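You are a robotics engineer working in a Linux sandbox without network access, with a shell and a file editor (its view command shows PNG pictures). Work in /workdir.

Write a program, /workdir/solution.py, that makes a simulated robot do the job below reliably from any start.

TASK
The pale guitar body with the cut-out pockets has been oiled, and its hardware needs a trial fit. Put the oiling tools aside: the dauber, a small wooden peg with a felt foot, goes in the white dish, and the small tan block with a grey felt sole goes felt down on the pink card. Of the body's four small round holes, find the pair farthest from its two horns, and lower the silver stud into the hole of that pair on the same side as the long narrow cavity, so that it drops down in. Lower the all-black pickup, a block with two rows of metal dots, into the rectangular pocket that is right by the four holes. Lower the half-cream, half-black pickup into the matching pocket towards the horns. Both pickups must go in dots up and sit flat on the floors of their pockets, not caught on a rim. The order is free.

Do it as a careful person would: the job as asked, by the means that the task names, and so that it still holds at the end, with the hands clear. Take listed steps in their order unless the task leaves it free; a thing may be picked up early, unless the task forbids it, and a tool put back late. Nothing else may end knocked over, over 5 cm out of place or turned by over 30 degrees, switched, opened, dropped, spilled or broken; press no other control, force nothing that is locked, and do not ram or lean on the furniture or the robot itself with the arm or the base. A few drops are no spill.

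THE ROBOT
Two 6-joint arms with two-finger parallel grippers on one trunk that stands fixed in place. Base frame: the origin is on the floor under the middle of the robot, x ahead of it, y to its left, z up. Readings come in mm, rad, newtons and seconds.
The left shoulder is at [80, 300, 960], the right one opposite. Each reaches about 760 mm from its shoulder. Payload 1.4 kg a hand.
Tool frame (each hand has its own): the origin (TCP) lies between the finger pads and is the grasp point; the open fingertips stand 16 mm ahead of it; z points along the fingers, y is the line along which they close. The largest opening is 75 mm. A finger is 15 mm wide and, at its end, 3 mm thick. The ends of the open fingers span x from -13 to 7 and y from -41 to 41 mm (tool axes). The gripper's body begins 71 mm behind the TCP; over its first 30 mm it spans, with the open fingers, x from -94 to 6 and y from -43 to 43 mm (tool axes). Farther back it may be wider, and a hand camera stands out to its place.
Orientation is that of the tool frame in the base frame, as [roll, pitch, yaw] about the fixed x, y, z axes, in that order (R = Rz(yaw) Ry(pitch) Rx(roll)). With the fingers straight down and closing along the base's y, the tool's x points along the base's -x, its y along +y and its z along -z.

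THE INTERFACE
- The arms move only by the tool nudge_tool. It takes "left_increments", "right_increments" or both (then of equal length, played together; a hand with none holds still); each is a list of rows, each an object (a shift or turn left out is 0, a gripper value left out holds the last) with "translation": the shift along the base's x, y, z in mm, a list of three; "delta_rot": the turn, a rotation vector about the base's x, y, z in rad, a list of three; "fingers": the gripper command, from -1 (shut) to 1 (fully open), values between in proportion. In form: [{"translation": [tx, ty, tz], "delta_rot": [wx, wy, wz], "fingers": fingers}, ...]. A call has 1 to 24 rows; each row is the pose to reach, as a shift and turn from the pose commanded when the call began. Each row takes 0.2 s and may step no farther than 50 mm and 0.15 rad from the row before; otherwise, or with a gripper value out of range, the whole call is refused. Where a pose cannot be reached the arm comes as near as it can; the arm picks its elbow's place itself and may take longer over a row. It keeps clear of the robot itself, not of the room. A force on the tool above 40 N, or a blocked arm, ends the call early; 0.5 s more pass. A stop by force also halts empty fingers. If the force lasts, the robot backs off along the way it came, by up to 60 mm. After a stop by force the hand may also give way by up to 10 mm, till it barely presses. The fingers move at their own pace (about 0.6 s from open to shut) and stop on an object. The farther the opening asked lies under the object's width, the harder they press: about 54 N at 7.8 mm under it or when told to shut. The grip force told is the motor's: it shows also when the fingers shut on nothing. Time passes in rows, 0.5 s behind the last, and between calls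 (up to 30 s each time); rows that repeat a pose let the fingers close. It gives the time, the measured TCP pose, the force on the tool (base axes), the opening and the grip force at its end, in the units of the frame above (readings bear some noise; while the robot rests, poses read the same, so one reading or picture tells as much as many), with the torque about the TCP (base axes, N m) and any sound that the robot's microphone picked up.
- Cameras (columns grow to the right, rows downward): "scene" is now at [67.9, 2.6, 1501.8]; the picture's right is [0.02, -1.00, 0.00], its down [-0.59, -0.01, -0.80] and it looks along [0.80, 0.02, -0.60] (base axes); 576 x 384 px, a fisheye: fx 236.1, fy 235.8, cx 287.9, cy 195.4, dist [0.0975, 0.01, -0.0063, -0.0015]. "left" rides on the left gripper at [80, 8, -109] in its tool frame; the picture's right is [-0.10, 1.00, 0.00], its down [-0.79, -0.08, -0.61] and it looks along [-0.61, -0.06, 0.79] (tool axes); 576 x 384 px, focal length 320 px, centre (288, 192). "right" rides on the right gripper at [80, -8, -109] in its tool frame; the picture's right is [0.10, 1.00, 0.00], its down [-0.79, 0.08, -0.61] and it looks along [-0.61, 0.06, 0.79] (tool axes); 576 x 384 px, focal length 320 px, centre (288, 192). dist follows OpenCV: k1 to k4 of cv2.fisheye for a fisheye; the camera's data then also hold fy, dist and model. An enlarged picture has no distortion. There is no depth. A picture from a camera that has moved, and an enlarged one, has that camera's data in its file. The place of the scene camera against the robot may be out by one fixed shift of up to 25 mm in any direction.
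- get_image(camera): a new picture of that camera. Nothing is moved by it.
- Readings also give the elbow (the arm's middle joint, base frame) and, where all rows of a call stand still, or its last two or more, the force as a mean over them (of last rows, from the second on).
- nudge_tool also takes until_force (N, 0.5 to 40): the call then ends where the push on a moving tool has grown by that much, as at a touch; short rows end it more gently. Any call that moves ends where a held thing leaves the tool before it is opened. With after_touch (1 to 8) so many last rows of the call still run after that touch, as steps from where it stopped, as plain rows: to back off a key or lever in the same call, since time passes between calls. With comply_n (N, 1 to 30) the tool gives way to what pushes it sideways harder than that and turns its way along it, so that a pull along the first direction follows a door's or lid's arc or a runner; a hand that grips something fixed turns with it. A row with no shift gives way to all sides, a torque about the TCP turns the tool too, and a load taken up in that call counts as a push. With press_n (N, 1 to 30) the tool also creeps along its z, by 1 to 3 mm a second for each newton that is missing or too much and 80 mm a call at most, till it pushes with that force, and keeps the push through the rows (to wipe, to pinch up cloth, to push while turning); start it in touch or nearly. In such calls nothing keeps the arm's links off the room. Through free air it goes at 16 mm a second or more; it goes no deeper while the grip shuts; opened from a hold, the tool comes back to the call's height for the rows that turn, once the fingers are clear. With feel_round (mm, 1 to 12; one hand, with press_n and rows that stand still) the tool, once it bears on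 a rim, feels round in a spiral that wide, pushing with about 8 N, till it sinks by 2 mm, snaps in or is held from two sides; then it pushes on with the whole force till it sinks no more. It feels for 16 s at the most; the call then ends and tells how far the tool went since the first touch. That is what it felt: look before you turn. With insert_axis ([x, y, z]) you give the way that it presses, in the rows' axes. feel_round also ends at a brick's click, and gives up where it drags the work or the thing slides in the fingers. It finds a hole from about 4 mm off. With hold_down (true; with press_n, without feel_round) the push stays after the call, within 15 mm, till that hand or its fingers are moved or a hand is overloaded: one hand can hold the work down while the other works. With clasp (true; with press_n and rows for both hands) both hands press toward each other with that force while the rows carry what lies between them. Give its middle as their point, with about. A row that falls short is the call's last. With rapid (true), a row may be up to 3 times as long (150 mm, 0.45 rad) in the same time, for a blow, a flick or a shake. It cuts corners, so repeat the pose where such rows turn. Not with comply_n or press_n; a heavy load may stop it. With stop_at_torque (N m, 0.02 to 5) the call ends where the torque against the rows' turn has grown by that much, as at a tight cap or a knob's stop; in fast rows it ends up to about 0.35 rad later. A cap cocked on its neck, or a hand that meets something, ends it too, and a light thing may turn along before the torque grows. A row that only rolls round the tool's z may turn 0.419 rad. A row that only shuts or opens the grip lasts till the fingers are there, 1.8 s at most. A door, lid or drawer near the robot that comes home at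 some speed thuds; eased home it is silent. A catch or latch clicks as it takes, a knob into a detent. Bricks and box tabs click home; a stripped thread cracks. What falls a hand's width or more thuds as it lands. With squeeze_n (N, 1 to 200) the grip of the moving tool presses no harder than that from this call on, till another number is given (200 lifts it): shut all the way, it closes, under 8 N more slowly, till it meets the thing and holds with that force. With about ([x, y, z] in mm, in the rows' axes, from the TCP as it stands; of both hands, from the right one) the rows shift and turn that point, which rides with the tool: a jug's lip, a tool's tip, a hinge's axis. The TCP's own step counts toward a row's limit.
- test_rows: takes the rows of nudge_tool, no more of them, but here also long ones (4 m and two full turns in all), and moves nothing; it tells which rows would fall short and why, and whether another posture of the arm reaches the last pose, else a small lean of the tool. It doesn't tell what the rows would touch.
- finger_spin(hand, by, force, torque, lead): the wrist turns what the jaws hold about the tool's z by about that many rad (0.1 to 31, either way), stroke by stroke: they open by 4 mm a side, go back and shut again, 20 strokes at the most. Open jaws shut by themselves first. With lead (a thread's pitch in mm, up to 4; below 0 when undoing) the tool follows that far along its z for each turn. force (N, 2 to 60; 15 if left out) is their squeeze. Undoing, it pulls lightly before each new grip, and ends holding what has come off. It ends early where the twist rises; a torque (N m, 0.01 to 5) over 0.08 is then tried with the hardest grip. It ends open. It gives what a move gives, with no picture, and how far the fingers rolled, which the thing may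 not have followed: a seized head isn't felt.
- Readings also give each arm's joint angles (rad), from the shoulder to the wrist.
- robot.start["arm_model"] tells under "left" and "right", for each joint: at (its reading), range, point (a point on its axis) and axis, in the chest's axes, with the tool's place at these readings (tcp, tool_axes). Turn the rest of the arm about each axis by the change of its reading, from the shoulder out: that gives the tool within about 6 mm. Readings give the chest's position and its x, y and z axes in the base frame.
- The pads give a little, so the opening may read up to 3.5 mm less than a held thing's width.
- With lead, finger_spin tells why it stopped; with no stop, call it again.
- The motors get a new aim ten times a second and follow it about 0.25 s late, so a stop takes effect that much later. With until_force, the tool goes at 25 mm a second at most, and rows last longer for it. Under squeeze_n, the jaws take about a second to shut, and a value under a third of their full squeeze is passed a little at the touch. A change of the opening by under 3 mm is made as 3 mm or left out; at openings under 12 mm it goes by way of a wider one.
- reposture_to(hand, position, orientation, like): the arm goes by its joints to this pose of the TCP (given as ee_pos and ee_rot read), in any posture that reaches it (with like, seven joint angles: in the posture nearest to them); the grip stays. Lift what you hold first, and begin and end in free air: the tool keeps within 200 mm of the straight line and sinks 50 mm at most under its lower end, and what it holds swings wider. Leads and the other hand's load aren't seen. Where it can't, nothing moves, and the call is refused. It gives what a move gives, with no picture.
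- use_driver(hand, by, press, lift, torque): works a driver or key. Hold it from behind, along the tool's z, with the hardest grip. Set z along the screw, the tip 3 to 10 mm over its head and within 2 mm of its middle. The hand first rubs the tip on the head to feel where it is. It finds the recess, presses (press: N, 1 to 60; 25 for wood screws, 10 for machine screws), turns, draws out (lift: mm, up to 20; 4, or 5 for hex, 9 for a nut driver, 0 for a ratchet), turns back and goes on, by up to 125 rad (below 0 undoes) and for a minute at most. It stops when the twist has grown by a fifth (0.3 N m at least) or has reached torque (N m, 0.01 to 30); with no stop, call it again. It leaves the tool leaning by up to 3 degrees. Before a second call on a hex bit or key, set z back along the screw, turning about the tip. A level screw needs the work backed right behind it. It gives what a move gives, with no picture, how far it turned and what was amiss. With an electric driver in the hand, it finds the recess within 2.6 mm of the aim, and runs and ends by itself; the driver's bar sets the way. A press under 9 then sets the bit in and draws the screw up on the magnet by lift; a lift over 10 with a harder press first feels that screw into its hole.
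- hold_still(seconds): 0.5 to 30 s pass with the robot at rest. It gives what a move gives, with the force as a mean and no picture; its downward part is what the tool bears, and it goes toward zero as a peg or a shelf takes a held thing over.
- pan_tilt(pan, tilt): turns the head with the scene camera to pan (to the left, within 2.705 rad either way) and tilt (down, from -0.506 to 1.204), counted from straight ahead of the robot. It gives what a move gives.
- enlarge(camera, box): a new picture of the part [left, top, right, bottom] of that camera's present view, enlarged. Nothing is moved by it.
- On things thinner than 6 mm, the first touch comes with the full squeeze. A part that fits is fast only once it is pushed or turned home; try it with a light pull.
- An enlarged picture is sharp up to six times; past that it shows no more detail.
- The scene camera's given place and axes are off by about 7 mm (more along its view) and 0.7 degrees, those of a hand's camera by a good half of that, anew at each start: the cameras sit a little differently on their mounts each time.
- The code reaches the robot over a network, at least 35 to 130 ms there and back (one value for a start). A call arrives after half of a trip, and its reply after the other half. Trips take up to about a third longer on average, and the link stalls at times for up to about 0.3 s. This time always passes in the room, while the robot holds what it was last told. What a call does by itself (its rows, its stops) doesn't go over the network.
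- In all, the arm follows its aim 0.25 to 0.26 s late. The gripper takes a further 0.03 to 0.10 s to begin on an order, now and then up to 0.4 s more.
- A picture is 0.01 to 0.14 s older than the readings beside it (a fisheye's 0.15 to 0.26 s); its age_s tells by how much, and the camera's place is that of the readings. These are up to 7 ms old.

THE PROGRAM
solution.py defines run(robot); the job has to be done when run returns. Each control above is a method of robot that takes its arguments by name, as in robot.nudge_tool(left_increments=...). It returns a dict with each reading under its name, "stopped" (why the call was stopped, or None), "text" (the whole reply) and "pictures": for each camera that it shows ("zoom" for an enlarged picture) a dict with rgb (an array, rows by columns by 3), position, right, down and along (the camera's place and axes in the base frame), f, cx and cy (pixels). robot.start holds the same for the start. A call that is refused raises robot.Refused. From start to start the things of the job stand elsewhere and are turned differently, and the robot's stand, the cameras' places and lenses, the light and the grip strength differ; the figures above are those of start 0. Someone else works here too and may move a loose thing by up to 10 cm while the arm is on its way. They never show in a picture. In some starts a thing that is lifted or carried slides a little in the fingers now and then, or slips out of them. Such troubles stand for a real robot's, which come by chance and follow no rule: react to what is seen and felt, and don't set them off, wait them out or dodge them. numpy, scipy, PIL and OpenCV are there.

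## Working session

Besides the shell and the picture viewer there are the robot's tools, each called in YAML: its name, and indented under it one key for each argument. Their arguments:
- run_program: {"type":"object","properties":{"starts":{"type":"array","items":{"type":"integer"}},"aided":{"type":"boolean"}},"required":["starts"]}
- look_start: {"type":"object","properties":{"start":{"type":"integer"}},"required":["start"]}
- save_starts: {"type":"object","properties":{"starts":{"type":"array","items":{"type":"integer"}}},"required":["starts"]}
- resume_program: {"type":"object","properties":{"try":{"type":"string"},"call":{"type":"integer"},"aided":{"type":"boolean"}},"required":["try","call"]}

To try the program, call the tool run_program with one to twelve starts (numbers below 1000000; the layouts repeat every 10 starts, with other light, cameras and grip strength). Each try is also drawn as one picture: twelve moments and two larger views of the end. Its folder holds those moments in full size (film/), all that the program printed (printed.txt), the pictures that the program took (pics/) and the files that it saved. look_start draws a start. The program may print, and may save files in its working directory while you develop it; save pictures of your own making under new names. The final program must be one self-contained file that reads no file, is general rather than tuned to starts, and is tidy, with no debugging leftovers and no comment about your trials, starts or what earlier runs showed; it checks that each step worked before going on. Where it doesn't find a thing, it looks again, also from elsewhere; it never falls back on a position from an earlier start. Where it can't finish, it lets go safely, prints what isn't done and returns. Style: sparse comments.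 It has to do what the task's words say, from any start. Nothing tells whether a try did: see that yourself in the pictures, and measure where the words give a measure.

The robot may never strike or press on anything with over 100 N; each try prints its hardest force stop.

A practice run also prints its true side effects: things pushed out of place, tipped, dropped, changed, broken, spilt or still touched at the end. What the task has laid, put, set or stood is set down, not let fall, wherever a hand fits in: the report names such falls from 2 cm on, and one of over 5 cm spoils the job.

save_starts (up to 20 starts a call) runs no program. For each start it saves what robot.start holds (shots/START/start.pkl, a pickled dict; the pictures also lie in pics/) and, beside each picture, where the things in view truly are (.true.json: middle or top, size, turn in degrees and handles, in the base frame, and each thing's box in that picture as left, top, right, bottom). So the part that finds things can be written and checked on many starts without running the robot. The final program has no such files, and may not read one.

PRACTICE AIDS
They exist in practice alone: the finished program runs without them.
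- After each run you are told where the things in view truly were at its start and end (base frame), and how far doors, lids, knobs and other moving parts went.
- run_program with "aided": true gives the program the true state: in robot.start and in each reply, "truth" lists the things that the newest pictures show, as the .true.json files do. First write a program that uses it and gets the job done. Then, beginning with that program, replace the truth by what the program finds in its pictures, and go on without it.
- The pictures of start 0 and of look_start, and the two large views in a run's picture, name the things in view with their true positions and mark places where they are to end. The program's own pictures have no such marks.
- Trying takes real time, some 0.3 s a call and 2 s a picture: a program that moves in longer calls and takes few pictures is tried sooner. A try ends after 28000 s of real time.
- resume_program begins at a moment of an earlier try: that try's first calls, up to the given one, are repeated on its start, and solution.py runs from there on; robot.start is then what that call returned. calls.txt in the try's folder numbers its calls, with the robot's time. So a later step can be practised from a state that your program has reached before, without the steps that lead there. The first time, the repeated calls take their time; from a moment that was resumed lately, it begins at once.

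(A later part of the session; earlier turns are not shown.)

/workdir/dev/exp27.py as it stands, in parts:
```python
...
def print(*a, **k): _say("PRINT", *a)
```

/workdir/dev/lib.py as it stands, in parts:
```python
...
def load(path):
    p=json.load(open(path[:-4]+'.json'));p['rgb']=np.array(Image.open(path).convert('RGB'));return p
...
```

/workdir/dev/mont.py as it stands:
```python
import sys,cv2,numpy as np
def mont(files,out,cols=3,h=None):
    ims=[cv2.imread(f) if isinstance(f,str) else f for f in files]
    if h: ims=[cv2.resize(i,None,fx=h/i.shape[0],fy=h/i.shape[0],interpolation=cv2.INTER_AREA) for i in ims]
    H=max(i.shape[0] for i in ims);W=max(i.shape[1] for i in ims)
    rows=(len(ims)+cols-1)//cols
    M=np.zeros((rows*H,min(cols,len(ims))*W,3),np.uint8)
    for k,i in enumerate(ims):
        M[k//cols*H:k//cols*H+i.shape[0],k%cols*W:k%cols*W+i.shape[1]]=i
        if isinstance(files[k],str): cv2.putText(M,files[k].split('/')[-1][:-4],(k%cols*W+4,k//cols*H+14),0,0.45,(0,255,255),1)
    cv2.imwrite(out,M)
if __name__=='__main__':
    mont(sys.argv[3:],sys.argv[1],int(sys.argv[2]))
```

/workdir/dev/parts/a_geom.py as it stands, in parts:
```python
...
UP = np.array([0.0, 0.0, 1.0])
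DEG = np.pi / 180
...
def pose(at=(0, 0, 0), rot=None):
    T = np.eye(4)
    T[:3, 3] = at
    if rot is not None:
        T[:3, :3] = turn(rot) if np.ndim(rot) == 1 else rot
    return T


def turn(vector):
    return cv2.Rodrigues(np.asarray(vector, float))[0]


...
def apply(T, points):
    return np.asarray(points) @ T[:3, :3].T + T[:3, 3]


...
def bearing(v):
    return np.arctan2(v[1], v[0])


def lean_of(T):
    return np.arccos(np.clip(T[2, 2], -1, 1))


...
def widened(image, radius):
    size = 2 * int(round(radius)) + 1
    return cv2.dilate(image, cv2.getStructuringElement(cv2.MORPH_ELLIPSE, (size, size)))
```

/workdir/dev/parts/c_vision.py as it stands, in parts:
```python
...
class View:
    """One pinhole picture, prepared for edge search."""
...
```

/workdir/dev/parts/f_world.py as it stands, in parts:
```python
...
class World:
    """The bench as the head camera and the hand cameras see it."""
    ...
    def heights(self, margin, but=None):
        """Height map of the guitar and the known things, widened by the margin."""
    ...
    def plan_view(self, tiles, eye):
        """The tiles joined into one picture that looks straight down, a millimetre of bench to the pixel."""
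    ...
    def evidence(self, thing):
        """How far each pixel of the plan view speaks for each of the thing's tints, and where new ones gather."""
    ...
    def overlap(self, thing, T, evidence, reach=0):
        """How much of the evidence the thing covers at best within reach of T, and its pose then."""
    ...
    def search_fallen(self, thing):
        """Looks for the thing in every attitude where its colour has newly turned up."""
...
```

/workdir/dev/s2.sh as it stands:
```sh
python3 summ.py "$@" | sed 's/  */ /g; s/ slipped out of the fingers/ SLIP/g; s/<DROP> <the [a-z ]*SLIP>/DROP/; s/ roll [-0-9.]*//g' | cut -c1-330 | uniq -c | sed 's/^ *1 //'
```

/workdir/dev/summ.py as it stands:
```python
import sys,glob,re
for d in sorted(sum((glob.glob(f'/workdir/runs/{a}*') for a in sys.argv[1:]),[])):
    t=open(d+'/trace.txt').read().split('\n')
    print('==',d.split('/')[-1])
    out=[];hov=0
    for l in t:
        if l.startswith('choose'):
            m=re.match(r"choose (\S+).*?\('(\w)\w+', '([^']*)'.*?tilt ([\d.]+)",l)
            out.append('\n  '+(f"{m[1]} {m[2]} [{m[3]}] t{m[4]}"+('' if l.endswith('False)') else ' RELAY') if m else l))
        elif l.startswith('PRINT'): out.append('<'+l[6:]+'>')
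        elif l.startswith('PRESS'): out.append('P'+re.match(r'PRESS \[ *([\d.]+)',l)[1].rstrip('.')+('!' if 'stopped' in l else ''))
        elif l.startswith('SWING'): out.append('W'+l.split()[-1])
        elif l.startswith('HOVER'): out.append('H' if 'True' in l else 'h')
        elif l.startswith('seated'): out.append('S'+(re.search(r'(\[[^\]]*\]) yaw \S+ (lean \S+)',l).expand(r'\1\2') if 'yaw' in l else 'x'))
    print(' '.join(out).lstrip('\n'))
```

run_program:
  starts: [201,204,207]
  aided: true

```text
start 201: the program ran to its end; ended at 1182 s after 675 calls; force stops 0; side effects: none; picture: runs/062_start201/film.png
truly, at the start (base frame, mm): bridge stud middle [550.0, -250.0, 918.0], turned -90.0 degrees; lower tailpiece hole top [522.0, 28.0, 916.0], turned -15.0 degrees; felt oil dauber middle [564.0, -163.0, 943.0], turned -90.0 degrees; felt waxing block middle [530.0, 140.0, 958.0], turned -90.0 degrees; build card middle [460.0, 447.0, 901.0], turned 138.0 degrees; black pickup middle [567.0, 328.0, 910.0], turned -121.0 degrees; bridge pickup pocket top [563.0, -55.0, 924.0], turned -90.0 degrees; cream striped pickup middle [460.0, -270.0, 910.0], turned -90.0 degrees; neck pickup pocket top [564.0, -153.0, 924.0], turned -90.0 degrees; tool drawer middle [600.0, 370.0, 740.0], slid to 0.0 (shut 0.0, open 360.0); hardware drawer middle [600.0, -410.0, 740.0], slid to 0.0 (shut 0.0, open 360.0); guitar body middle [569.0, -56.0, 921.0], turned -90.0 degrees; drilled stud holder middle [705.0, -400.0, 911.0], turned -108.0 degrees; clamp drawer middle [600.0, -20.0, 740.0], slid to 0.0 (shut 0.0, open 360.0)
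truly, at the end (base frame, mm): bridge stud middle [550.0, -250.0, 918.0], turned -90.0 degrees; lower tailpiece hole top [522.0, 28.0, 916.0], turned -15.0 degrees; felt oil dauber middle [504.0, -421.0, 936.0], turned -120.0 degrees; white oil dish middle [501.0, -419.0, 918.0], turned 48.0 degrees; felt waxing block middle [459.0, 446.0, 918.0], turned -42.0 degrees; build card middle [460.0, 447.0, 901.0], turned 138.0 degrees; black pickup middle [461.0, 309.0, 910.0], turned 170.0 degrees; bridge pickup pocket top [563.0, -55.0, 924.0], turned -90.0 degrees; cream striped pickup middle [492.0, -249.0, 917.0], turned 5.0 degrees; neck pickup pocket top [564.0, -153.0, 924.0], turned -90.0 degrees
truly, parts that move: tool drawer slides from 0 (shut) to 360 (open) mm: 0 at the start, 0 to 0 on the way, 0 at the end; hardware drawer slides from 0 (shut) to 360 (open) mm: 0 at the start, 0 to 0 on the way, 0 at the end; clamp drawer slides from 0 (shut) to 360 (open) mm: 0 at the start, 0 to 0 on the way, 0 at the end; maple board middle fret slides from 0 (shut) to 2 (open) mm: 0 at the start, 0 to 0 on the way, 0 at the end; rosewood board middle fret slides from 0 (shut) to 2 (open) mm: 0 at the start, 0 to 0 on the way, 0 at the end; bench scale tare button slides from 0 (shut) to 2 (open) mm: -0 at the start, -0 to -0 on the way, -0 at the end
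felt  0; felt  0; black 180; black 180; black 180; black 180; black 180; black 180;

start 204: the program ran to its end; ended at 905 s after 624 calls; force stops 0; side effects: none; picture: runs/062_start204/film.png
truly, at the start (base frame, mm): lower tailpiece hole top [572.0, 78.0, 916.0], turned -15.0 degrees; felt oil dauber middle [614.0, -113.0, 943.0], turned -90.0 degrees; felt waxing block middle [580.0, 190.0, 958.0], turned -90.0 degrees; build card middle [502.0, 415.0, 901.0], turned 172.0 degrees; black pickup middle [593.0, 260.0, 910.0], turned 95.0 degrees; bridge pickup pocket top [613.0, -5.0, 924.0], turned -90.0 degrees; cream striped pickup middle [510.0, -220.0, 910.0], turned -90.0 degrees; neck pickup pocket top [614.0, -103.0, 924.0], turned -90.0 degrees; hardware drawer middle [650.0, -360.0, 740.0], slid to 0.0 (shut 0.0, open 360.0); tool drawer middle [650.0, 420.0, 740.0], slid to 0.0 (shut 0.0, open 360.0); guitar body middle [619.0, -6.0, 921.0], turned -90.0 degrees; drilled stud holder middle [755.0, -350.0, 911.0], turned -108.0 degrees; clamp drawer middle [650.0, 30.0, 740.0], slid to 0.0 (shut 0.0, open 360.0)
truly, at the end (base frame, mm): lower tailpiece hole top [572.0, 78.0, 916.0], turned -15.0 degrees; felt oil dauber middle [604.0, -400.0, 936.0], turned -119.0 degrees; white oil dish middle [599.0, -400.0, 918.0], turned 128.0 degrees; felt waxing block middle [505.0, 416.0, 918.0], turned -7.0 degrees; build card middle [503.0, 415.0, 901.0], turned 172.0 degrees; black pickup middle [615.0, -7.0, 934.0], turned 92.0 degrees; bridge pickup pocket top [613.0, -5.0, 924.0], turned -90.0 degrees; cream striped pickup middle [505.0, -342.0, 910.0], turned 172.0 degrees; neck pickup pocket top [614.0, -103.0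, 924.0], turned -90.0 degrees
truly, parts that move: hardware drawer slides from 0 (shut) to 360 (open) mm: 0 at the start, 0 to 0 on the way, 0 at the end; tool drawer slides from 0 (shut) to 360 (open) mm: 0 at the start, 0 to 0 on the way, 0 at the end; clamp drawer slides from 0 (shut) to 360 (open) mm: 0 at the start, 0 to 0 on the way, 0 at the end; maple board middle fret slides from 0 (shut) to 2 (open) mm: 0 at the start, 0 to 0 on the way, 0 at the end; rosewood board middle fret slides from 0 (shut) to 2 (open) mm: 0 at the start, 0 to 0 on the way, 0 at the end
felt  0; cream 180; cream 180; cream 180; cream 180; cream 90; cream 90; cream 0; black 0; black 0; cream 0;

start 207: the program ran to its end; ended at 445 s after 371 calls; force stops 0; side effects: none; picture: runs/062_start207/film.png
truly, at the start (base frame, mm): bridge stud middle [550.0, -250.0, 918.0], turned -90.0 degrees; lower tailpiece hole top [522.0, 28.0, 916.0], turned -15.0 degrees; felt oil dauber middle [564.0, -163.0, 943.0], turned -90.0 degrees; white oil dish middle [497.0, -395.0, 918.0], turned -118.0 degrees; felt waxing block middle [530.0, 140.0, 958.0], turned -90.0 degrees; build card middle [482.0, 449.0, 901.0], turned 67.0 degrees; black pickup middle [612.0, 243.0, 910.0], turned 103.0 degrees; bridge pickup pocket top [563.0, -55.0, 924.0], turned -90.0 degrees; cream striped pickup middle [460.0, -270.0, 910.0], turned -90.0 degrees; neck pickup pocket top [564.0, -153.0, 924.0], turned -90.0 degrees; tool drawer middle [600.0, 370.0, 740.0], slid to 0.0 (shut 0.0, open 360.0); hardware drawer middle [600.0, -410.0, 740.0], slid to 0.0 (shut 0.0, open 360.0); guitar body middle [569.0, -56.0, 921.0], turned -90.0 degrees; drilled stud holder middle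 [705.0, -400.0, 911.0], turned -108.0 degrees; clamp drawer middle [600.0, -20.0, 740.0], slid to 0.0 (shut 0.0, open 360.0)
truly, at the end (base frame, mm): lower tailpiece hole top [522.0, 28.0, 916.0], turned -15.0 degrees; felt oil dauber middle [499.0, -395.0, 936.0], turned -118.0 degrees; white oil dish middle [497.0, -395.0, 918.0], turned -118.0 degrees; felt waxing block middle [482.0, 448.0, 918.0], turned -112.0 degrees; build card middle [482.0, 449.0, 901.0], turned 67.0 degrees; black pickup middle [565.0, -56.0, 934.0], turned 92.0 degrees; bridge pickup pocket top [563.0, -55.0, 924.0], turned -90.0 degrees; cream striped pickup middle [567.0, -155.0, 934.0], turned -89.0 degrees; neck pickup pocket top [564.0, -153.0, 924.0], turned -90.0 degrees
truly, parts that move: tool drawer slides from 0 (shut) to 360 (open) mm: 0 at the start, 0 to 0 on the way, 0 at the end; hardware drawer slides from 0 (shut) to 360 (open) mm: 0 at the start, 0 to 0 on the way, 0 at the end; clamp drawer slides from 0 (shut) to 360 (open) mm: 0 at the start, 0 to 0 on the way, 0 at the end; maple board middle fret slides from 0 (shut) to 2 (open) mm: 0 at the start, 0 to 0 on the way, 0 at the end; rosewood board middle fret slides from 0 (shut) to 2 (open) mm: 0 at the start, 0 to 0 on the way, 0 at the end; bench scale tare button slides from 0 (shut) to 2 (open) mm: -0 at the start, -0 to -0 on the way, -0 at the end
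felt  0; cream 0; black 0; black 0;
```

```bash
cd /workdir/dev; bash s2.sh 062
```

```text
== 062_start201
 dauber r [0.0 0.0] t30.0 
 felt l [0.0 0.1] t30.0 DROP <FALLEN felt b [-32.3 286.8 -42. ] yaw 101.5 lean 0.0 False > 
 felt l [0.4 0.4] t30.0 <the felt block is not where it was> 
 felt l [0.7 0.7] t37.5 
 cream r [0.0 0.0] t30.0 DROP <FALLEN cream False True > <the cream and black pickup is not to be seen> <FALLEN cream False True > <the cream and black pickup is not to be seen> <FALLEN cream False True > 
 black l [0.1 0.3] t30.0 RELAY DROP <FALLEN cream [-68.1 251. -23. ] yaw 170.2 lean 178.9 True > <FALLEN black [-83.1 245.1 -3.8] yaw 171.1 lean 176.9 True > 
 black l [0.9 0.0] t50.0 <LAY [-128.6 362.2 -1.7] head -91.7 tilt 35.0 the black pickup does not go down> <the black pickup does not go down> 
 choose black pickup no arm can right the black pickup <no arm can right the black pickup> 
 choose black pickup no arm can right the black pickup <no arm can right the black pickup> <FALLEN cream False True > 
 black l [1.2 0.0] t20.0 <LAY [-128.7 361.3 -20.2] head 88.3 tilt 20.0 > <FALLEN cream [-128.8 364.9 -23. ] yaw 87.9 lean 178.6 True > <FALLEN black [-141.6 354.6 -3.5] yaw 86.6 lean 175.9 True > 
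 black l [1.1 0.0] t55.0 <the fingers did not close on the black pickup> <FALLEN black [-134. 356.7 -3.7] yaw 79.7 lean 176.5 True > 
 black l [1.2 0.0] t55.0 <the left arm was stopped: stopped in row 2 (left hand): the held thing left the tool; the commanded pose is now the measured one> <FALLEN cream [-126.1 350.5 9.7] yaw 77.3 lean 172.7 True > <FALLEN black False True > <the black pickup is not to be seen> <FALLEN cream False True > <FALLEN black [-102.9 3
== 062_start204
 dauber r [0.1 0.1] t42.5 
 felt l [0.1 0.6] t37.5 DROP <FALLEN felt b [-46. 255. -22.3] yaw 113.4 lean 4.7 True > 
 felt l [0.7 0.4] t52.5 
 cream r [0.1 0.1] t42.5 DROP <FALLEN cream [ -58.2 -229.8 -23.3] yaw 14.4 lean 179.2 True > 
 cream r [0.8 0.0] t20.0 <LAY [-118.9 -311.4 -17.7] head -94.7 tilt 15.0 > <FALLEN cream [-115.2 -319.2 -23.4] yaw -94.0 lean 179.6 True > 
 cream r [0.5 0.0] t10.0 <LAY [-122.9 -409.8 -20.1] head -16.5 tilt 10.0 > <FALLEN cream [-119.4 -411.9 -23.4] yaw -106.9 lean 179.7 True > 
 cream r [0.5 0.0] t10.0 <LAY [-121.9 -314.4 -20.1] head -4.7 tilt 10.0 > <FALLEN cream [-116.8 -316.3 -23.4] yaw -94.2 lean 179.7 True > 
 cream r [0.8 0.0] t20.0 <LAY [-121.3 -404.1 -3.5] head -81.5 tilt 55.0 > <FALLEN cream [-121.1 -399.7 -8.9] yaw -134.1 lean 90.2 True > 
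 cream r [0.0 0.0] t15.0 <LAY [-119.8 -264.2 -1.7] head -63.6 tilt 10.0 > <FALLEN cream [-110.3 -259.3 -8.9] yaw 92.3 lean 89.7 True > 
 cream r [0.7 0.0] t60.0 <LAY [-119.5 -339. -18.3] head -97.7 tilt 15.0 > <FALLEN cream [-117.2 -334.3 -42. ] yaw -98.2 lean 0.0 False > 
 choose cream and black pickup no arm can bring the cream and black pickup to its place <no arm can bring the cream and black pickup to its place> 
 black l [0.0 0.2] t32.5 RELAY DROP <FALLEN black [-85.7 179.7 -0. ] yaw 14.2 lean 0.0 False > 
 black l [0.4 0.2] t30.0 RELAY 
 black r [0.4 0.5] t55.0 H S[ -7.6 -0.7 -16.5]lean 0.3 
 choose cream and black pickup no arm can bring the cream and black pickup to its place <no arm can bring the cream and black pickup to its place> <Not in place: cream and black pickup>
== 062_start207
 dauber r [0.0 0.0] t35.0 
 felt l [0.0 0.2] t30.0 DROP <FALLEN felt b [-27.7 263.5 -42. ] yaw 85.1 lean 0.0 False > 
 felt l [2.5 0.6] t17.5 
 cream r [0.0 0.0] t35.0 DROP <FALLEN cream [-112.2 -213.5 -42. ] yaw -0.8 lean 0.0 False > 
 cream r [0.3 0.3] t35.0 H S[ -5. -98.1 -16.4]lean 0.8 
 black l [0.1 0.3] t35.0 RELAY DROP <FALLEN black [-22.2 211.7 0. ] yaw 17.8 lean 0.0 False > 
 black l [0.5 0.3] t32.5 RELAY <the black pickup is not where it was> 
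 black r [0.3 0.3] t50.0 H S[ -5.4 0.3 -16.8]lean 0.2 <Everything is in place.>
```

```bash
cd /workdir/dev; cat tracer.py | cut -c1-240; ls ../runs/062_start201 | head -20; ls ../runs/062_start204 | head; tail -12 lib.py
```

```text
# ======== development trace (not part of the final program)
import functools, pickle as _pk, time as _time, traceback as _tb
np.set_printoptions(precision=1, suppress=True, linewidth=200)
_log = open("trace.txt", "w", buffering=1)
_n = [0]
_rec = []
def _say(*a):
    _log.write(" ".join(map(str, a)) + "\n")
_fit = fit
def fit(views, model, place, prior, reaches, shift=None, start=None):
    r = _fit(views, model, place, prior, reaches, shift, start)
    _last[:] = [views, model, place(r.x), r, place(np.zeros(len(r.x)))]
    if _best[0] is None or r.hits > _best[0][3].hits: _best[0] = list(_last)
    return r
_last = []; _best = [None]
def _shot(tag):
    if _best[0] is None: return ""
    views, model, T, r, T0 = _best[0]
    ims = []
    for v in views[:2]:
        im = v.rgb[..., ::-1].copy()
        for TT, c in ((T0, (255, 128, 0)), (T, (0, 0, 255))):
            e = model(v, TT)
            for u in e.pixels[::1 if TT is T else 3]: cv2.circle(im, (int(u[0] * 16), int(u[1] * 16)), 9, c, -1, cv2.LINE_AA, 4)
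        ims.append(im)
    _n[0] += 1
    if tag != "inspect" or r.share < 0.8: cv2.imwrite("fit_%03d_%s.jpg" % (_n[0], tag), np.hstack(ims), [1, 88])
    d = twist_between(T0, T)
    return "#%d share %.2f hits %d moved(cam) %s %s" % (_n[0], r.share, r.hits, d[:3], d[3:] / DEG)
def _pack(v):
    if isinstance(v, View): return ("view", cv2.imencode(".png", v.rgb)[1].tobytes(), v.f, v.centre, v.told, cv2.imencode(".png", v.hidden)[1].tobytes())
    if isinstance(v, Thing): return ("thing", v.name)
    if isinstance(v, Arm): return ("arm", v.side, {k: _pack(getattr(v, k)) for k in ("told_mount", "mount", "error", "cov", "last_look", "play", "held", "hold", "first_hold", "lens")}, {k: x for k, x in v.state.items() if k != "pictures"})
    if isinstance(v, list): return [_pack(x) for x in v]
    return v
def _snap(name, w, a, k):
    _pk.dump(dict(name=name, guitar=w.guitar, eye_error=w.eye_error, things={t.name: t.T for t in w.things}, args=[_pack(x) for x in a], kw=k), open("snap_%03d.pkl" % (_n[0] + 1), "wb"))
def _wrap(cls, name, after):
    f = getattr(cls, name)
    @functools.wraps(f)
    def g(self, *a, **k):
        if name.startswith(("sight_", "inspect", "survey")): _best[0] = None
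        out = err = None
        if name.startswith("sight_"): _snap(name, self, a, k)
        try:
            out = f(self, *a, **k); return out
        except Exception as e:
            err = e; raise
        finally:
            try: after(self, a, k, out, err)
            except Exception: _say("trace error", _tb.format_exc())
    setattr(cls, name, g)
_W = [None]
def _rel(T):
    T = inv(_W[0].guitar) @ T
    return "%s yaw %.1f lean %.1f" % (T[:3, 3], bearing(T[:, 0]) / DEG, lean_of(T) / DEG)
def _tool(arm, T=None):
    T = inv(_W[0].guitar) @ (arm.tool if T is None else T)
    return "%s head %.1f tilt %.1f roll %.1f" % (T[:3, 3], bearing(T[:, 1]) / DEG - 90, np.arccos(-T[2, 2]) / DEG, np.arcsin(T[2, 1]) / DEG)
_wrap(World, "survey", lambda s, a, k, o, e: (_W.__setitem__(0, s), _say("survey", _shot("survey"), s.guitar[:3, 3] if s.guitar is not None else None, e or "")))
_wrap(World, "inspect", lambda s, a, k, o, e: _say("inspect", a[0].name, _shot("inspect"), _rel(o[0]) if o else e))
_wrap(World, "sight_guitar", lambda s, a, k, o, e: (_say("  guitar", o, _shot("guitar"), "tool", _tool(a[0])), _rec.append((a[0].side, o, a[0].last_look, a[0].corrected(a[0].last_look), _best[0][3].hits if _best[0] else 0)), _pk.dump(_rec, 
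_wrap(World, "sight_thing", lambda s, a, k, o, e: _say("  thing", a[1].name, _shot("thing"), _rel(a[1].T), o, e or ""))
_wrap(World, "sight_held", lambda s, a, k, o, e: _say("  held", _shot("held"), _rel(a[0].tool @ a[0].hold), "pad in thing", apply(inv(a[0].hold), PAD), e or ""))
_wrap(World, "sight_swing", lambda s, a, k, o, e: _say("SWING", _rel(a[0].held.T), e or ""))
_wrap(World, "calibrate", lambda s, a, k, o, e: _say("calibrated", a[0].side, twist_between(a[0].told_mount, a[0].mount)[:3], a[0].error[:3], a[0].error[11:14], a[0].error[14:17] / DEG, e or ""))
_wrap(Arm, "send", lambda s, a, k, o, e: _say("    send", s.side[0], len(a[0]), "t", s.state["time_s"], "miss", twist_between(a[0][-1], s.reading)[:3], "gap", s.gap, "F", s.state[s.side + "_contact_force"], "room %.2f" % s.posture(s.reading
_wrap(Job, "choose", lambda s, a, k, o, e: _say("choose", a[0].name, e or (o[0].arm.side, "%.1f %.1f" % (o[0].cost, _pl(o).cost if _pl(o) else 0), _tool(o[0].arm, o[0].tool), _pl(o) and _tool(o[0].arm, _pl(o).tool), _pl(o) is not None and o
def _pl(o): return o[1].args[0] if o[1].func.__name__ == "put" else None
_wrap(World, "search_fallen", lambda s, a, k, o, e: _say("PRINT FALLEN", a[0].name[:6], a[0].T is not None and _rel(a[0].T), a[0].astray, e or ""))
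_wrap(Job, "lay", lambda s, a, k, o, e: _say("PRINT LAY", _tool(a[0], a[1]), e or ""))
_wrap(Job, "drag", lambda s, a, k, o, e: _say("PRINT DRAG", a[1].round(), e or ""))
for _name in ("take", "put", "put_back", "insert_pickup", "start_stud", "press_home", "set_down"):
    _wrap(Job, _name, lambda s, a, k, o, e, _name=_name: _say(_name, e or "ok"))
_wrap(World, "sight_seated", lambda s, a, k, o, e: _say("seated", a[1].name, _shot("seated"), a[1].T is not None and _rel(a[1].T)))
def _look(s, a, k, o, e):
    arm, goal = a
    if arm.held is None or e: return
    T = arm.tool @ arm.hold; eye = (arm.tool @ arm.mount)[:3, 3]
    r = unit((T[:3, 3] - eye) * [1, 1, 0]); m = twist_between(goal, T)
    _say("LOOK", arm.held.name[:6], "along %.2f across %.2f over %.2f" % (m[:3] @ r, m[:3] @ np.cross(UP, r), m[2]), "rot", m[3:] / DEG, "elev %.0f" % (np.arcsin(unit(eye - T[:3, 3])[2]) / DEG), "slide", twist_between(pose(PAD), arm.hold @ 
_wrap(Job, "look", _look)
_wrap(Arm, "press", lambda s, a, k, o, e: _say("PRESS", np.round(a[:2], 1), "F", s.state[s.side + "_contact_force"], s.state["stopped"] or "", e or ""))
_wrap(Job, "hover", lambda s, a, k, o, e: _say("HOVER", o, e or ""))
def _truth(s, a, k, o, e):
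    r = s.robot.get_image(camera=a[0].side) if "truth" in s.robot.start else {}
    t = r.get("truth")
    if t:
        if isinstance(t, dict): t = sum((v if isinstance(v, list) else [v] for v in t.values()), [])
        _say("TRUE", [(x["name"], x.get("centre") or x.get("top"), x.get("tilt")) for x in t if x["name"] in ("bridge stud", "lower tailpiece hole")])
_wrap(Job, "sunk", _truth)
_print = print
def print(*a, **k):
    _print(*a, **k)
    if "file" not in k: _print("PRINT", *a, file=_log)
_run = run
def run(robot):
    try: _run(robot)
    except Exception: _say(_tb.format_exc()); _print("CRASH", _tb.format_exc(-2)[-400:])
calls.txt
film
film.png
fit_001_survey.jpg
fit_002_inspect.jpg
fit_005_inspect.jpg
fit_007_inspect.jpg
fit_009_inspect.jpg
fit_011_inspect.jpg
fit_015_guitar.jpg
fit_016_guitar.jpg
fit_017_guitar.jpg
fit_018_thing.jpg
fit_019_thing.jpg
fit_020_thing.jpg
fit_021_held.jpg
fit_022_guitar.jpg
fit_023_thing.jpg
fit_024_survey.jpg
fit_032_guitar.jpg
calls.txt
film
film.png
fit_001_survey.jpg
fit_002_inspect.jpg
fit_003_inspect.jpg
fit_004_inspect.jpg
fit_005_inspect.jpg
fit_006_inspect.jpg
fit_008_inspect.jpg
    r=_fit0(views, model, place, prior, reaches, shift, start);LAST[:]=[views,model,place(r.x),r,place(np.zeros(len(r.x)))];return r
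def overlay(k=0,scale=1,crop=None):
    views,model,T,r,T0=LAST;v=views[k];e=model(v,T)
    im=cv2.resize(v.rgb[...,::-1],None,fx=scale,fy=scale,interpolation=cv2.INTER_CUBIC)
    if len(e.points)>2:
        sc=v.f/apply(T,e.points)[:,2];miss,con=e.search(max(2,round(.7*np.median(sc))))
        ok=(con>1.2)&(np.abs(miss)<np.maximum(1.3,.5*sc))
        for u,o in zip(e.pixels,ok): cv2.circle(im,tuple((((u+.5)*scale-.5)*16).astype(int)),14,(0,200,0) if o else (0,0,255),-1,cv2.LINE_AA,4)
    if crop:
        lo=np.maximum((e.pixels.min(0)-15)*scale,0).astype(int);hi=((e.pixels.max(0)+15)*scale).astype(int);im=im[lo[1]:hi[1],lo[0]:hi[0]]
    return im
unview=_view
```

```bash
cd /workdir/dev; diff parts_old_11/f_world.py parts/f_world.py; diff parts_old_11/g_job.py parts/g_job.py; diff parts_old_11/d_models.py parts/d_models.py
```

```text
14c14
<         self.guitar = self.lens = self.plan = self.first_plan = None
---
>         self.guitar = self.lens = self.plan = None
149d148
<         self.first_plan = self.first_plan or self.plan
213c212
<         same = plan.likeness(self.first_plan.tint, (0.2, 0.05, 0.05))
---
>         same = plan.likeness(thing.plan.tint, (0.2, 0.05, 0.05))
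217,218c216,217
<         news, spots = cv2.GaussianBlur(tints[..., 0] * (1 - same) * (1 - known), (0, 0), 8), []
<         least = 0.4 * news.max()
---
>         news, spots = cv2.GaussianBlur(tints[..., 0] * (1 - same) * (1 - 0.5 * known), (0, 0), 8), []
>         least = max(0.4 * news.max(), 0.12)
302c301
<                     if thing.astray:
---
>                     if thing.astray and thing.plan and not pan:
304a304
>                     thing.plan = thing.plan if pan else self.plan
62c62
<     """For each tilt of the hand, heading outward or sideways, the pose over bare bench that strains it least."""
---
>     """For each tilt and heading of the hand, the pose over bare bench that strains it least."""
68,72c68,75
<     def cost(tool):
<         return strain(world, heights, arm, tool, body) - min(space[world.cell(tool[:, 3])], 130) / 100
<     for tilt, asides in itertools.product(SWINGS, ((0,), (-90, -65, 65, 90))) if len(spots) else ():
<         yield min((pose(spot + 35 * UP, hand_axes(arm.azimuth(spot) + aside * DEG, tilt)) @ pose(-PAD)
<                    for spot in spots for aside in asides), key=cost)
---
>     def rated(spot, aside, tilt):
>         tool = pose(spot + 35 * UP, hand_axes(arm.azimuth(spot) + aside * DEG, tilt)) @ pose(-PAD)
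>         return strain(world, heights, arm, tool, body), tool
>     cramps = [min(rated(spot, 0, 50 * DEG)[0], 2) - min(space[world.cell(spot)], 130) / 100 for spot in spots]
>     for tilt, aside in itertools.product(SWINGS, (0, -65, 65, -90, 90)) if cramps else ():
>         costs, tools = zip(*(rated(spot, aside, tilt) for spot in spots))
>         if min(costs) < np.inf:
>             yield tools[np.add(costs, cramps).argmin()]
85,86c88,90
<             hinge = T[:3, 0] if thing.period else np.cross(T[:3, 2], UP)
<             aside = 1 - abs(hinge @ turn(arm.azimuth(T[:3, 3]) * UP)[:, 0])
---
>             outward = turn(arm.azimuth(T[:3, 3]) * UP)[:, 0] @ T[:3, :3]
>             headfirst = outward[2] if thing.period else abs(outward[2])  # blocks rise best foot outward, pegs sideways
>             ahead = 0, 6.5 + 2 * headfirst, 10 + 2 * abs(outward[0])
88c92
<             yield cost + 5 * quarters + 2 * aside * (quarters > 0), pick, place
---
>             yield cost + ahead[quarters], pick, place
502c506
<         tries = dict.fromkeys(self.order, 8)
---
>         tries = dict.fromkeys(self.order, 12)
505c509
<             thing = next((thing for thing in self.order if tries[thing] and not self.in_place(thing)), None)
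---
>             thing = next((thing for thing in self.order if tries[thing] > 0 and not self.in_place(thing)), None)
509c513
<                 tries[thing] = max(tries[thing] - 4, 0)
---
>                 tries[thing] -= 6
514c518
<             except Failed as why:
---
>             except Failed as why:  # there may be a way once the others are gone
515a520,521
>                 tries[thing] -= 2
>                 self.order.sort(key=lambda one: one is thing)
82c82
<     astray: it has fallen, so that it may lie any way up and on anything.
---
>     astray: it has fallen, so that it may lie any way up and on anything. plan: the last plan view that showed it.
88c88
<         self.T, self.astray = None, False
---
>         self.T, self.astray, self.plan = None, False, None
```

```bash
cd /workdir/dev; R=../runs/062_start201; grep -n "FALLEN cream" $R/trace.txt | head -2; n=$(grep -n "FALLEN cream" $R/trace.txt | head -1 | cut -d: -f1); sed -n "$((n-16)),$((n+5))p" $R/trace.txt | cut -c1-170; grep -n "pan_tilt" $R/calls.txt | head -12 | cut -c1-140; ls $R/pics | wc -l; ls $R/pics | head -8
```

```text
183:PRINT FALLEN cream  False True 
226:PRINT FALLEN cream  False True 
    send r 4 t 240.7 miss [-0.   0.4 -0.3] gap 52.2 F [-2.7, -0.8, -1.6] room 1.04 [-116.4 -210.8  -17.7] head -0.5 tilt 29.9 roll -0.1  
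    send r 2 t 242.4 miss [-0.5 -0.4  0.2] gap 33.5 F [-3.1, -0.6, -0.1] room 1.04 [-117.  -210.8  -17.4] head -0.5 tilt 29.7 roll -0.0  
take ok
    send r 4 t 244.1 miss [-2.3 -0.5 -5.6] gap 33.5 F [2.0, 0.6, -1.9] room 1.17 [-119.3 -211.3   49.2] head -0.5 tilt 28.8 roll -0.2  
    send r 4 t 245.5 miss [-1.1 -0.1  0.6] gap 33.5 F [4.1, 0.2, -1.1] room 1.15 [-118.5 -211.    54.2] head -0.5 tilt 29.2 roll 0.0  
put DROP
PRINT DROP
PRINT the cream and black pickup slipped out of the fingers
    send r 4 t 253.2 miss [ 0.4 -0.3 -2.4] gap 0.0 F [-5.7, -2.9, -3.8] room 0.30 [ -37.5 -114.1  108.1] head 0.4 tilt 31.3 roll 0.3  
    send r 24 t 258.7 miss [-1.8 -1.2 -3.1] gap 0.0 F [0.5, 0.7, -0.1] room 0.89 [-243.5 -481.9  145.5] head -46.9 tilt 31.0 roll 3.6  
    send r 2 t 259.7 miss [-0.3 -0.2  0.9] gap 0.0 F [0.3, 0.4, 0.0] room 0.91 [-272.1 -495.5  149.8] head -50.9 tilt 31.2 roll 3.9  
survey #74 share 1.00 hits 1304 moved(cam) [ 0. -0. -0.] [ 0. -0. -0.] [571.6 -72.  942. ] 
inspect dauber #75 share 0.91 hits 102 moved(cam) [-0. -0.  0.] [-0.  0. -0.] [ -69.8 -364.2  -38.5] yaw -31.0 lean 0.0
inspect felt block #76 share 0.91 hits 163 moved(cam) [ 0.1  0.  -0. ] [-0.  -0.5 -0.5] [-102.4  505.6  -40. ] yaw 136.6 lean 0.0
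inspect cream and black pickup #77 share 0.16 hits 43 moved(cam) [ 1.9 -4.1  4. ] [-0.1 -4.4 -4.5] [  1.5 -99.2 -18. ] yaw 6.7 lean 0.0
inspect cream and black pickup #78 share 0.47 hits 114 moved(cam) [-0.3 -3.9  3.7] [0.  0.2 0.2] [330.9  92.5 -42. ] yaw 77.7 lean 0.0
PRINT FALLEN cream  False True 
inspect black pickup #79 share 0.85 hits 241 moved(cam) [ 0. -0.  0.] [-0. -0. -0.] [  2.8 385.  -42. ] yaw 147.9 lean 0.0
inspect stud #80 share 0.85 hits 69 moved(cam) [ 0.  0. -0.] [-0.  0. -0.] [ -21.4 -193.3  -42. ] yaw -0.5 lean 0.0
inspect white dish #81 share 0.91 hits 179 moved(cam) [-0.  0.  0.] [-0. -0.  0.] [ -72.5 -361.7  -42.1] yaw -0.5 lean 0.0
inspect pink card #82 share 1.00 hits 230 moved(cam) [-0.  0. -0.] [-0. -0. -0.] [-102.3  505.9  -41.9] yaw 137.0 lean 0.0
survey #83 share 1.00 hits 1300 moved(cam) [  0.3  -4.6 -23.4] [ 0.1  0.4 -0.4] [571.6 -72.  942. ] 
5:5 13.8 s pan_tilt
59:59 105.5 s pan_tilt
93:93 144.5 s pan_tilt
117:117 176.9 s pan_tilt
158:158 222.5 s pan_tilt
192:192 260.9 s pan_tilt
208:208 294.3 s pan_tilt
215:215 302.3 s pan_tilt
251:251 395.3 s pan_tilt
265:265 415.6 s pan_tilt
272:272 423.4 s pan_tilt
311:311 513.2 s pan_tilt
854
000_left.json
000_left.png
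000_right.json
000_right.png
000_scene.json
000_scene.png
008_scene.json
008_scene.png
```

```bash
cd /workdir/dev; R=../runs/062_start201; sed -n 186,210p $R/calls.txt | cut -c1-140; ls $R/pics/*zoom.png | sed 's/.*\///' | sed -n 75,125p | tr '\n' ' '; python3 - <<'E'
import json,glob
for f in sorted(glob.glob('/workdir/runs/062_start201/pics/*zoom.json'))[60:130]:
    j=json.load(open(f))
    if 'position' in j and j['position'][2]>1400: print(f[-13:-5],round(j['f']),[round(x,2) for x in j['along']],end=' | ')
E
```

```text
186 248.6 s nudge_tool
187 250.0 s nudge_tool
188 251.7 s hold_still
189 253.2 s nudge_tool
190 258.7 s nudge_tool
191 259.7 s nudge_tool
192 260.9 s pan_tilt
193 261.0 s get_image
194 261.2 s enlarge
195 261.3 s enlarge
196 261.5 s enlarge
197 261.7 s enlarge
198 262.8 s enlarge
199 263.1 s enlarge
200 263.4 s enlarge
201 268.2 s enlarge
202 278.5 s enlarge
203 287.9 s enlarge
204 292.0 s enlarge
205 292.4 s enlarge
206 292.6 s enlarge
207 292.8 s enlarge
208 294.3 s pan_tilt
209 294.4 s get_image
210 294.6 s enlarge
193_zoom.png 194_zoom.png 195_zoom.png 198_zoom.png 201_zoom.png 204_zoom.png 221_zoom.png 222_zoom.png 223_zoom.png 224_zoom.png 225_zoom.png 226_zoom.png 227_zoom.png 228_zoom.png 229_zoom.png 231_zoom.png 232_zoom.png 233_zoom.png 234_zoom.png 235_zoom.png 239_zoom.png 240_zoom.png 241_zoom.png 242_zoom.png 243_zoom.png 246_zoom.png 247_zoom.png 248_zoom.png 249_zoom.png 250_zoom.png 253_zoom.png 266_zoom.png 268_zoom.png 271_zoom.png 272_zoom.png 273_zoom.png 274_zoom.png 275_zoom.png 278_zoom.png 286_zoom.png 287_zoom.png 288_zoom.png 289_zoom.png 290_zoom.png 291_zoom.png 292_zoom.png 293_zoom.png 294_zoom.png 295_zoom.png 296_zoom.png 297_zoom.png 150_zoom 1432 [0.7, -0.0, -0.72] | 151_zoom 1383 [0.7, -0.0, -0.72] | 185_zoom 701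 [0.7, -0.0, -0.72] | 186_zoom 705 [0.7, -0.0, -0.72] | 187_zoom 654 [0.7, -0.0, -0.72] | 188_zoom 654 [0.7, -0.0, -0.72] | 189_zoom 1430 [0.7, -0.0, -0.72] | 190_zoom 1386 [0.7, -0.0, -0.72] | 191_zoom 1604 [0.7, -0.0, -0.72] | 192_zoom 1642 [0.7, -0.0, -0.72] | 193_zoom 1695 [0.7, -0.0, -0.72] | 194_zoom 1432 [0.7, -0.0, -0.72] | 195_zoom 1383 [0.7, -0.0, -0.72] | 221_zoom 701 [0.7, -0.0, -0.72] | 222_zoom 705 [0.7, -0.0, -0.72] | 223_zoom 654 [0.7, -0.0, -0.72] | 224_zoom 654 [0.7, -0.0, -0.72] | 225_zoom 1430 [0.7, -0.0, -0.72] | 226_zoom 1383 [0.7, -0.0, -0.72] | 227_zoom 1793 [0.7, -0.0, -0.72] | 228_zoom 1804 [0.7, -0.0, -0.72] | 229_zoom 1595 [0.7, -0.0, -0.72] | 231_zoom 1680 [0.7, -0.0, -0.72] | 232_zoom 1642 [0.7, -0.0, -0.72] | 233_zoom 1695 [0.7, -0.0, -0.72] | 234_zoom 1432 [0.7, -0.0, -0.72] | 235_zoom 1383 [0.7, -0.0, -0.72] | 239_zoom 651 [0.67, 0.21, -0.72] | 240_zoom 752 [0.67, 0.21, -0.72] | 241_zoom 477 [0.67, 0.21, -0.72] | 242_zoom 804 [0.67, 0.21, -0.72] | 243_zoom 1545 [0.67, 0.21, -0.72] | 246_zoom 752 [0.67, -0.21, -0.72] | 247_zoom 643 [0.67, -0.21, -0.72] | 248_zoom 806 [0.67, -0.21, -0.72] | 249_zoom 474 [0.67, -0.21, -0.72] | 250_zoom 1859 [0.67, -0.21, -0.72] | 286_zoom 701 [0.7, -0.0, -0.72] | 287_zoom 705 [0.7, -0.0, -0.72] | 288_zoom 648 [0.7, -0.0, -0.72] | 289_zoom 651 [0.7, -0.0, -0.72] | 290_zoom 1428 [0.7, -0.0, -0.72] | 291_zoom 1386 [0.7, -0.0, -0.72] | 292_zoom 1793 [0.7, -0.0, -0.72] | 293_zoom 1602 [0.7, -0.0, -0.72] | 294_zoom 1642 [0.7, -0.0, -0.72] | 295_zoom 1692 [0.7, -0.0, -0.72] | 296_zoom 1426 [0.7, -0.0, -0.72] | 297_zoom 1383 [0.7, -0.0, -0.72] | 300_zoom 619 [0.67, 0.2, -0.72] | 301_zoom 727 [0.67, 0.2, -0.72] | 302_zoom 448 [0.67, 0.2, -0.72] | 303_zoom 783 [0.67, 0.2, -0.72] | 304_zoom 1545 [0.67, 0.2, -0.72] | 
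```

```bash
cd /workdir/dev; cat > t47.py <<'E'
from lib import *
R='/workdir/runs/062_start201'
def V(n): return View(load(f'{R}/pics/{n:03d}_zoom.png'))
d=pickle.load(open(sorted(glob.glob(R+'/snap_07*.pkl'))[0],'rb'))
w=World(None);w.guitar,w.eye_errors[0.0]=d['guitar'],d['eye_error'];T={t.name:t for t in w.things}
for n,x in d['things'].items(): T[n].T=x
th=T['cream and black pickup'];th.T=None;th.astray=True
def plan(n):
    t=[V(n+i) for i in range(4)];return w.plan_view(t,t[0].told@w.eye_error)
th.plan=plan(185);w.plan=plan(221)
ev,spots=w.evidence(th);print(spots)
if __name__=='__main__':
    im=w.plan.rgb[...,::-1][60:360,350:750];e=np.uint8(np.clip(ev[60:360,350:750]*128+128,0,255))
    cv2.imwrite('v.png',np.vstack([np.hstack([cv2.resize(im,(576,384)),cv2.resize(e,(576,384))]),np.hstack([V(228).rgb[...,::-1][:384,:576] if V(228).rgb.shape[1]>=576 else cv2.resize(V(228).rgb[...,::-1],(576,384)),cv2.resize(V(229).rgb[...,::-1],(576,384))]),np.hstack([cv2.resize(V(231).rgb[...,::-1],(576,384)),cv2.resize(V(227).rgb[...,::-1],(576,384))])]))
E
python3 t47.py
```

```text
[array([ 489.78, -271.25,  920.  ]), array([ 533.19, -268.35,  920.  ])]
```

View /workdir/dev/v.png

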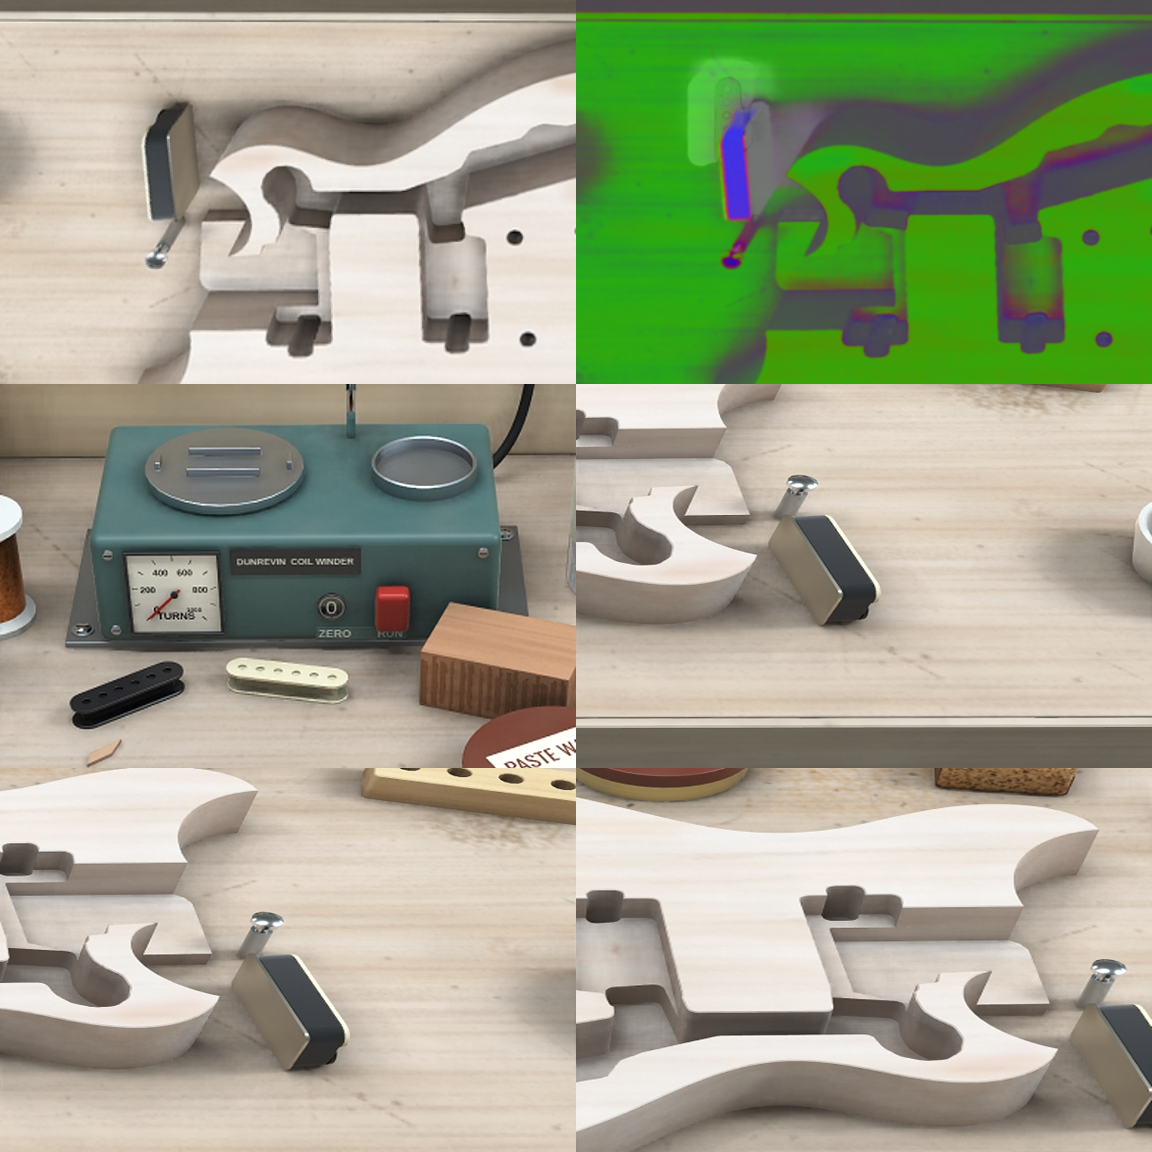

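```bash
cd /workdir/dev; cat > t48.py <<'E'
from t47 import *
close=[V(229),V(231)]
w.head_view=lambda c,r:close.pop(0)
rf=w.refine_fallen;L=[]
def rf2(thing,T,view,heights):
    T0=T;T,share=rf(thing,T,view,heights)
    L.append((share,'from lean %3.0f yaw %4.0f at %s -> lean %3.0f at %s share %.2f cover %.0f'%(lean_of(T0)/DEG,bearing(T0[:,0])/DEG,apply(T0,th.shape.middle).round(),lean_of(T)/DEG,apply(T,th.shape.middle).round(),share,w.overlap(thing,T,ev)[0])))
    return T,share
w.refine_fallen=rf2
w.search_fallen(th)
for l in L[:26]: print(l[1])
print(th.T)
# true-ish
for s in (1,-1):
  T=pose((492+w.guitar[0,3]-569+3,-249+w.guitar[1,3]+56,917),turn(5*DEG*UP)@turn([90*DEG,0,0])@turn([0,0,np.pi*(s<0)]))@pose(-th.shape.middle)
  c,T=w.overlap(th,T,ev,15);print(c,apply(T,th.shape.middle),rf(th,T,V(229),-widened(-w.heights(0,but=th),2))[1])
print(w.plan.tint[140:160,465:492].mean(0).round(2).T)
E
python3 t48.py
```

```text
[array([ 489.78, -271.25,  920.  ]), array([ 533.19, -268.35,  920.  ])]
from lean  45 yaw -155 at [ 490. -275.  928.] -> lean  45 at [ 491. -277.  929.] share 0.13 cover 928
from lean  23 yaw -163 at [ 494. -277.  919.] -> lean  24 at [ 494. -277.  920.] share 0.00 cover 1061
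from lean  23 yaw  180 at [ 501. -281.  913.] -> lean  24 at [ 500. -281.  915.] share 0.00 cover 915
from lean   0 yaw  180 at [ 502. -280.  908.] -> lean   4 at [ 501. -278.  910.] share 0.00 cover 789
from lean  45 yaw -150 at [ 485. -268.  929.] -> lean  43 at [ 485. -268.  928.] share 0.00 cover 908
from lean  23 yaw -150 at [ 496. -274.  920.] -> lean  21 at [ 496. -274.  919.] share 0.00 cover 834
from lean  68 yaw -141 at [ 486. -276.  933.] -> lean  67 at [ 486. -276.  933.] share 0.00 cover 754
from lean  23 yaw  178 at [ 489. -275.  919.] -> lean  24 at [ 488. -273.  921.] share 0.00 cover 667
from lean  45 yaw  180 at [ 503. -282.  917.] -> lean  44 at [ 503. -285.  918.] share 0.14 cover 590
from lean  45 yaw  180 at [ 475. -272.  929.] -> lean  47 at [ 475. -272.  929.] share 0.00 cover 648
from lean  23 yaw  167 at [ 497. -273.  919.] -> lean  22 at [ 498. -272.  920.] share 0.12 cover 659
from lean 112 yaw  180 at [ 491. -267.  919.] -> lean 106 at [ 491. -266.  920.] share 0.24 cover 612
from lean 112 yaw   -0 at [ 491. -268.  919.] -> lean 113 at [ 492. -270.  920.] share 0.29 cover 605
from lean  68 yaw  180 at [ 492. -266.  918.] -> lean  73 at [ 491. -264.  920.] share 0.33 cover 614
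from lean  68 yaw    0 at [ 494. -271.  918.] -> lean  65 at [ 494. -270.  919.] share 0.34 cover 645
from lean  45 yaw  180 at [ 493. -267.  917.] -> lean  52 at [ 492. -266.  919.] share 0.32 cover 538
from lean  45 yaw -160 at [ 484. -261.  928.] -> lean  45 at [ 485. -261.  927.] share 0.31 cover 643
from lean  68 yaw  -90 at [ 482. -259.  933.] -> lean  65 at [ 484. -260.  933.] share 0.18 cover 663
from lean 112 yaw   36 at [ 482. -259.  933.] -> lean 108 at [ 482. -260.  931.] share 0.28 cover 591
from lean  68 yaw -159 at [ 480. -259.  933.] -> lean  68 at [ 482. -260.  931.] share 0.19 cover 591
from lean  45 yaw -125 at [ 488. -277.  928.] -> lean  47 at [ 487. -276.  929.] share 0.00 cover 641
from lean  23 yaw  163 at [ 499. -277.  919.] -> lean  22 at [ 500. -278.  919.] share 0.00 cover 638
from lean 112 yaw -159 at [ 480. -259.  933.] -> lean 109 at [ 480. -258.  932.] share 0.21 cover 580
from lean  68 yaw -111 at [ 487. -275.  933.] -> lean  69 at [ 488. -274.  933.] share 0.00 cover 669
from lean  45 yaw -155 at [ 498. -274.  928.] -> lean  47 at [ 498. -275.  930.] share 0.00 cover 928
from lean  23 yaw -163 at [ 504. -276.  919.] -> lean  24 at [ 503. -275.  919.] share 0.00 cover 928
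None
26.063538 [ 508.31 -271.78  917.  ] 0.0
544.7545 [ 491.82 -261.11  917.  ] 0.796812749003984
[[-1.1  -1.12 -1.14 -1.15 -1.14 -1.12 -1.09 -1.05 -1.   -0.95 -0.89 -0.82 -0.76 -0.71 -0.68 -0.66 -0.67 -0.69 -0.67 -0.58 -0.5  -0.47 -0.44 -0.42 -0.4  -0.4  -0.4 ]
 [-0.02 -0.02 -0.02 -0.02 -0.01 -0.01 -0.    0.01  0.01  0.01  0.02  0.02  0.03  0.03  0.03  0.03  0.03  0.03  0.02  0.01  0.01  0.01  0.    0.    0.    0.    0.01]
 [ 0.03  0.03  0.02  0.01  0.01  0.   -0.01 -0.02 -0.03 -0.04 -0.05 -0.05 -0.06 -0.07 -0.07 -0.07 -0.07 -0.07 -0.05 -0.03 -0.02 -0.01 -0.01 -0.01 -0.01 -0.01 -0.01]]
```

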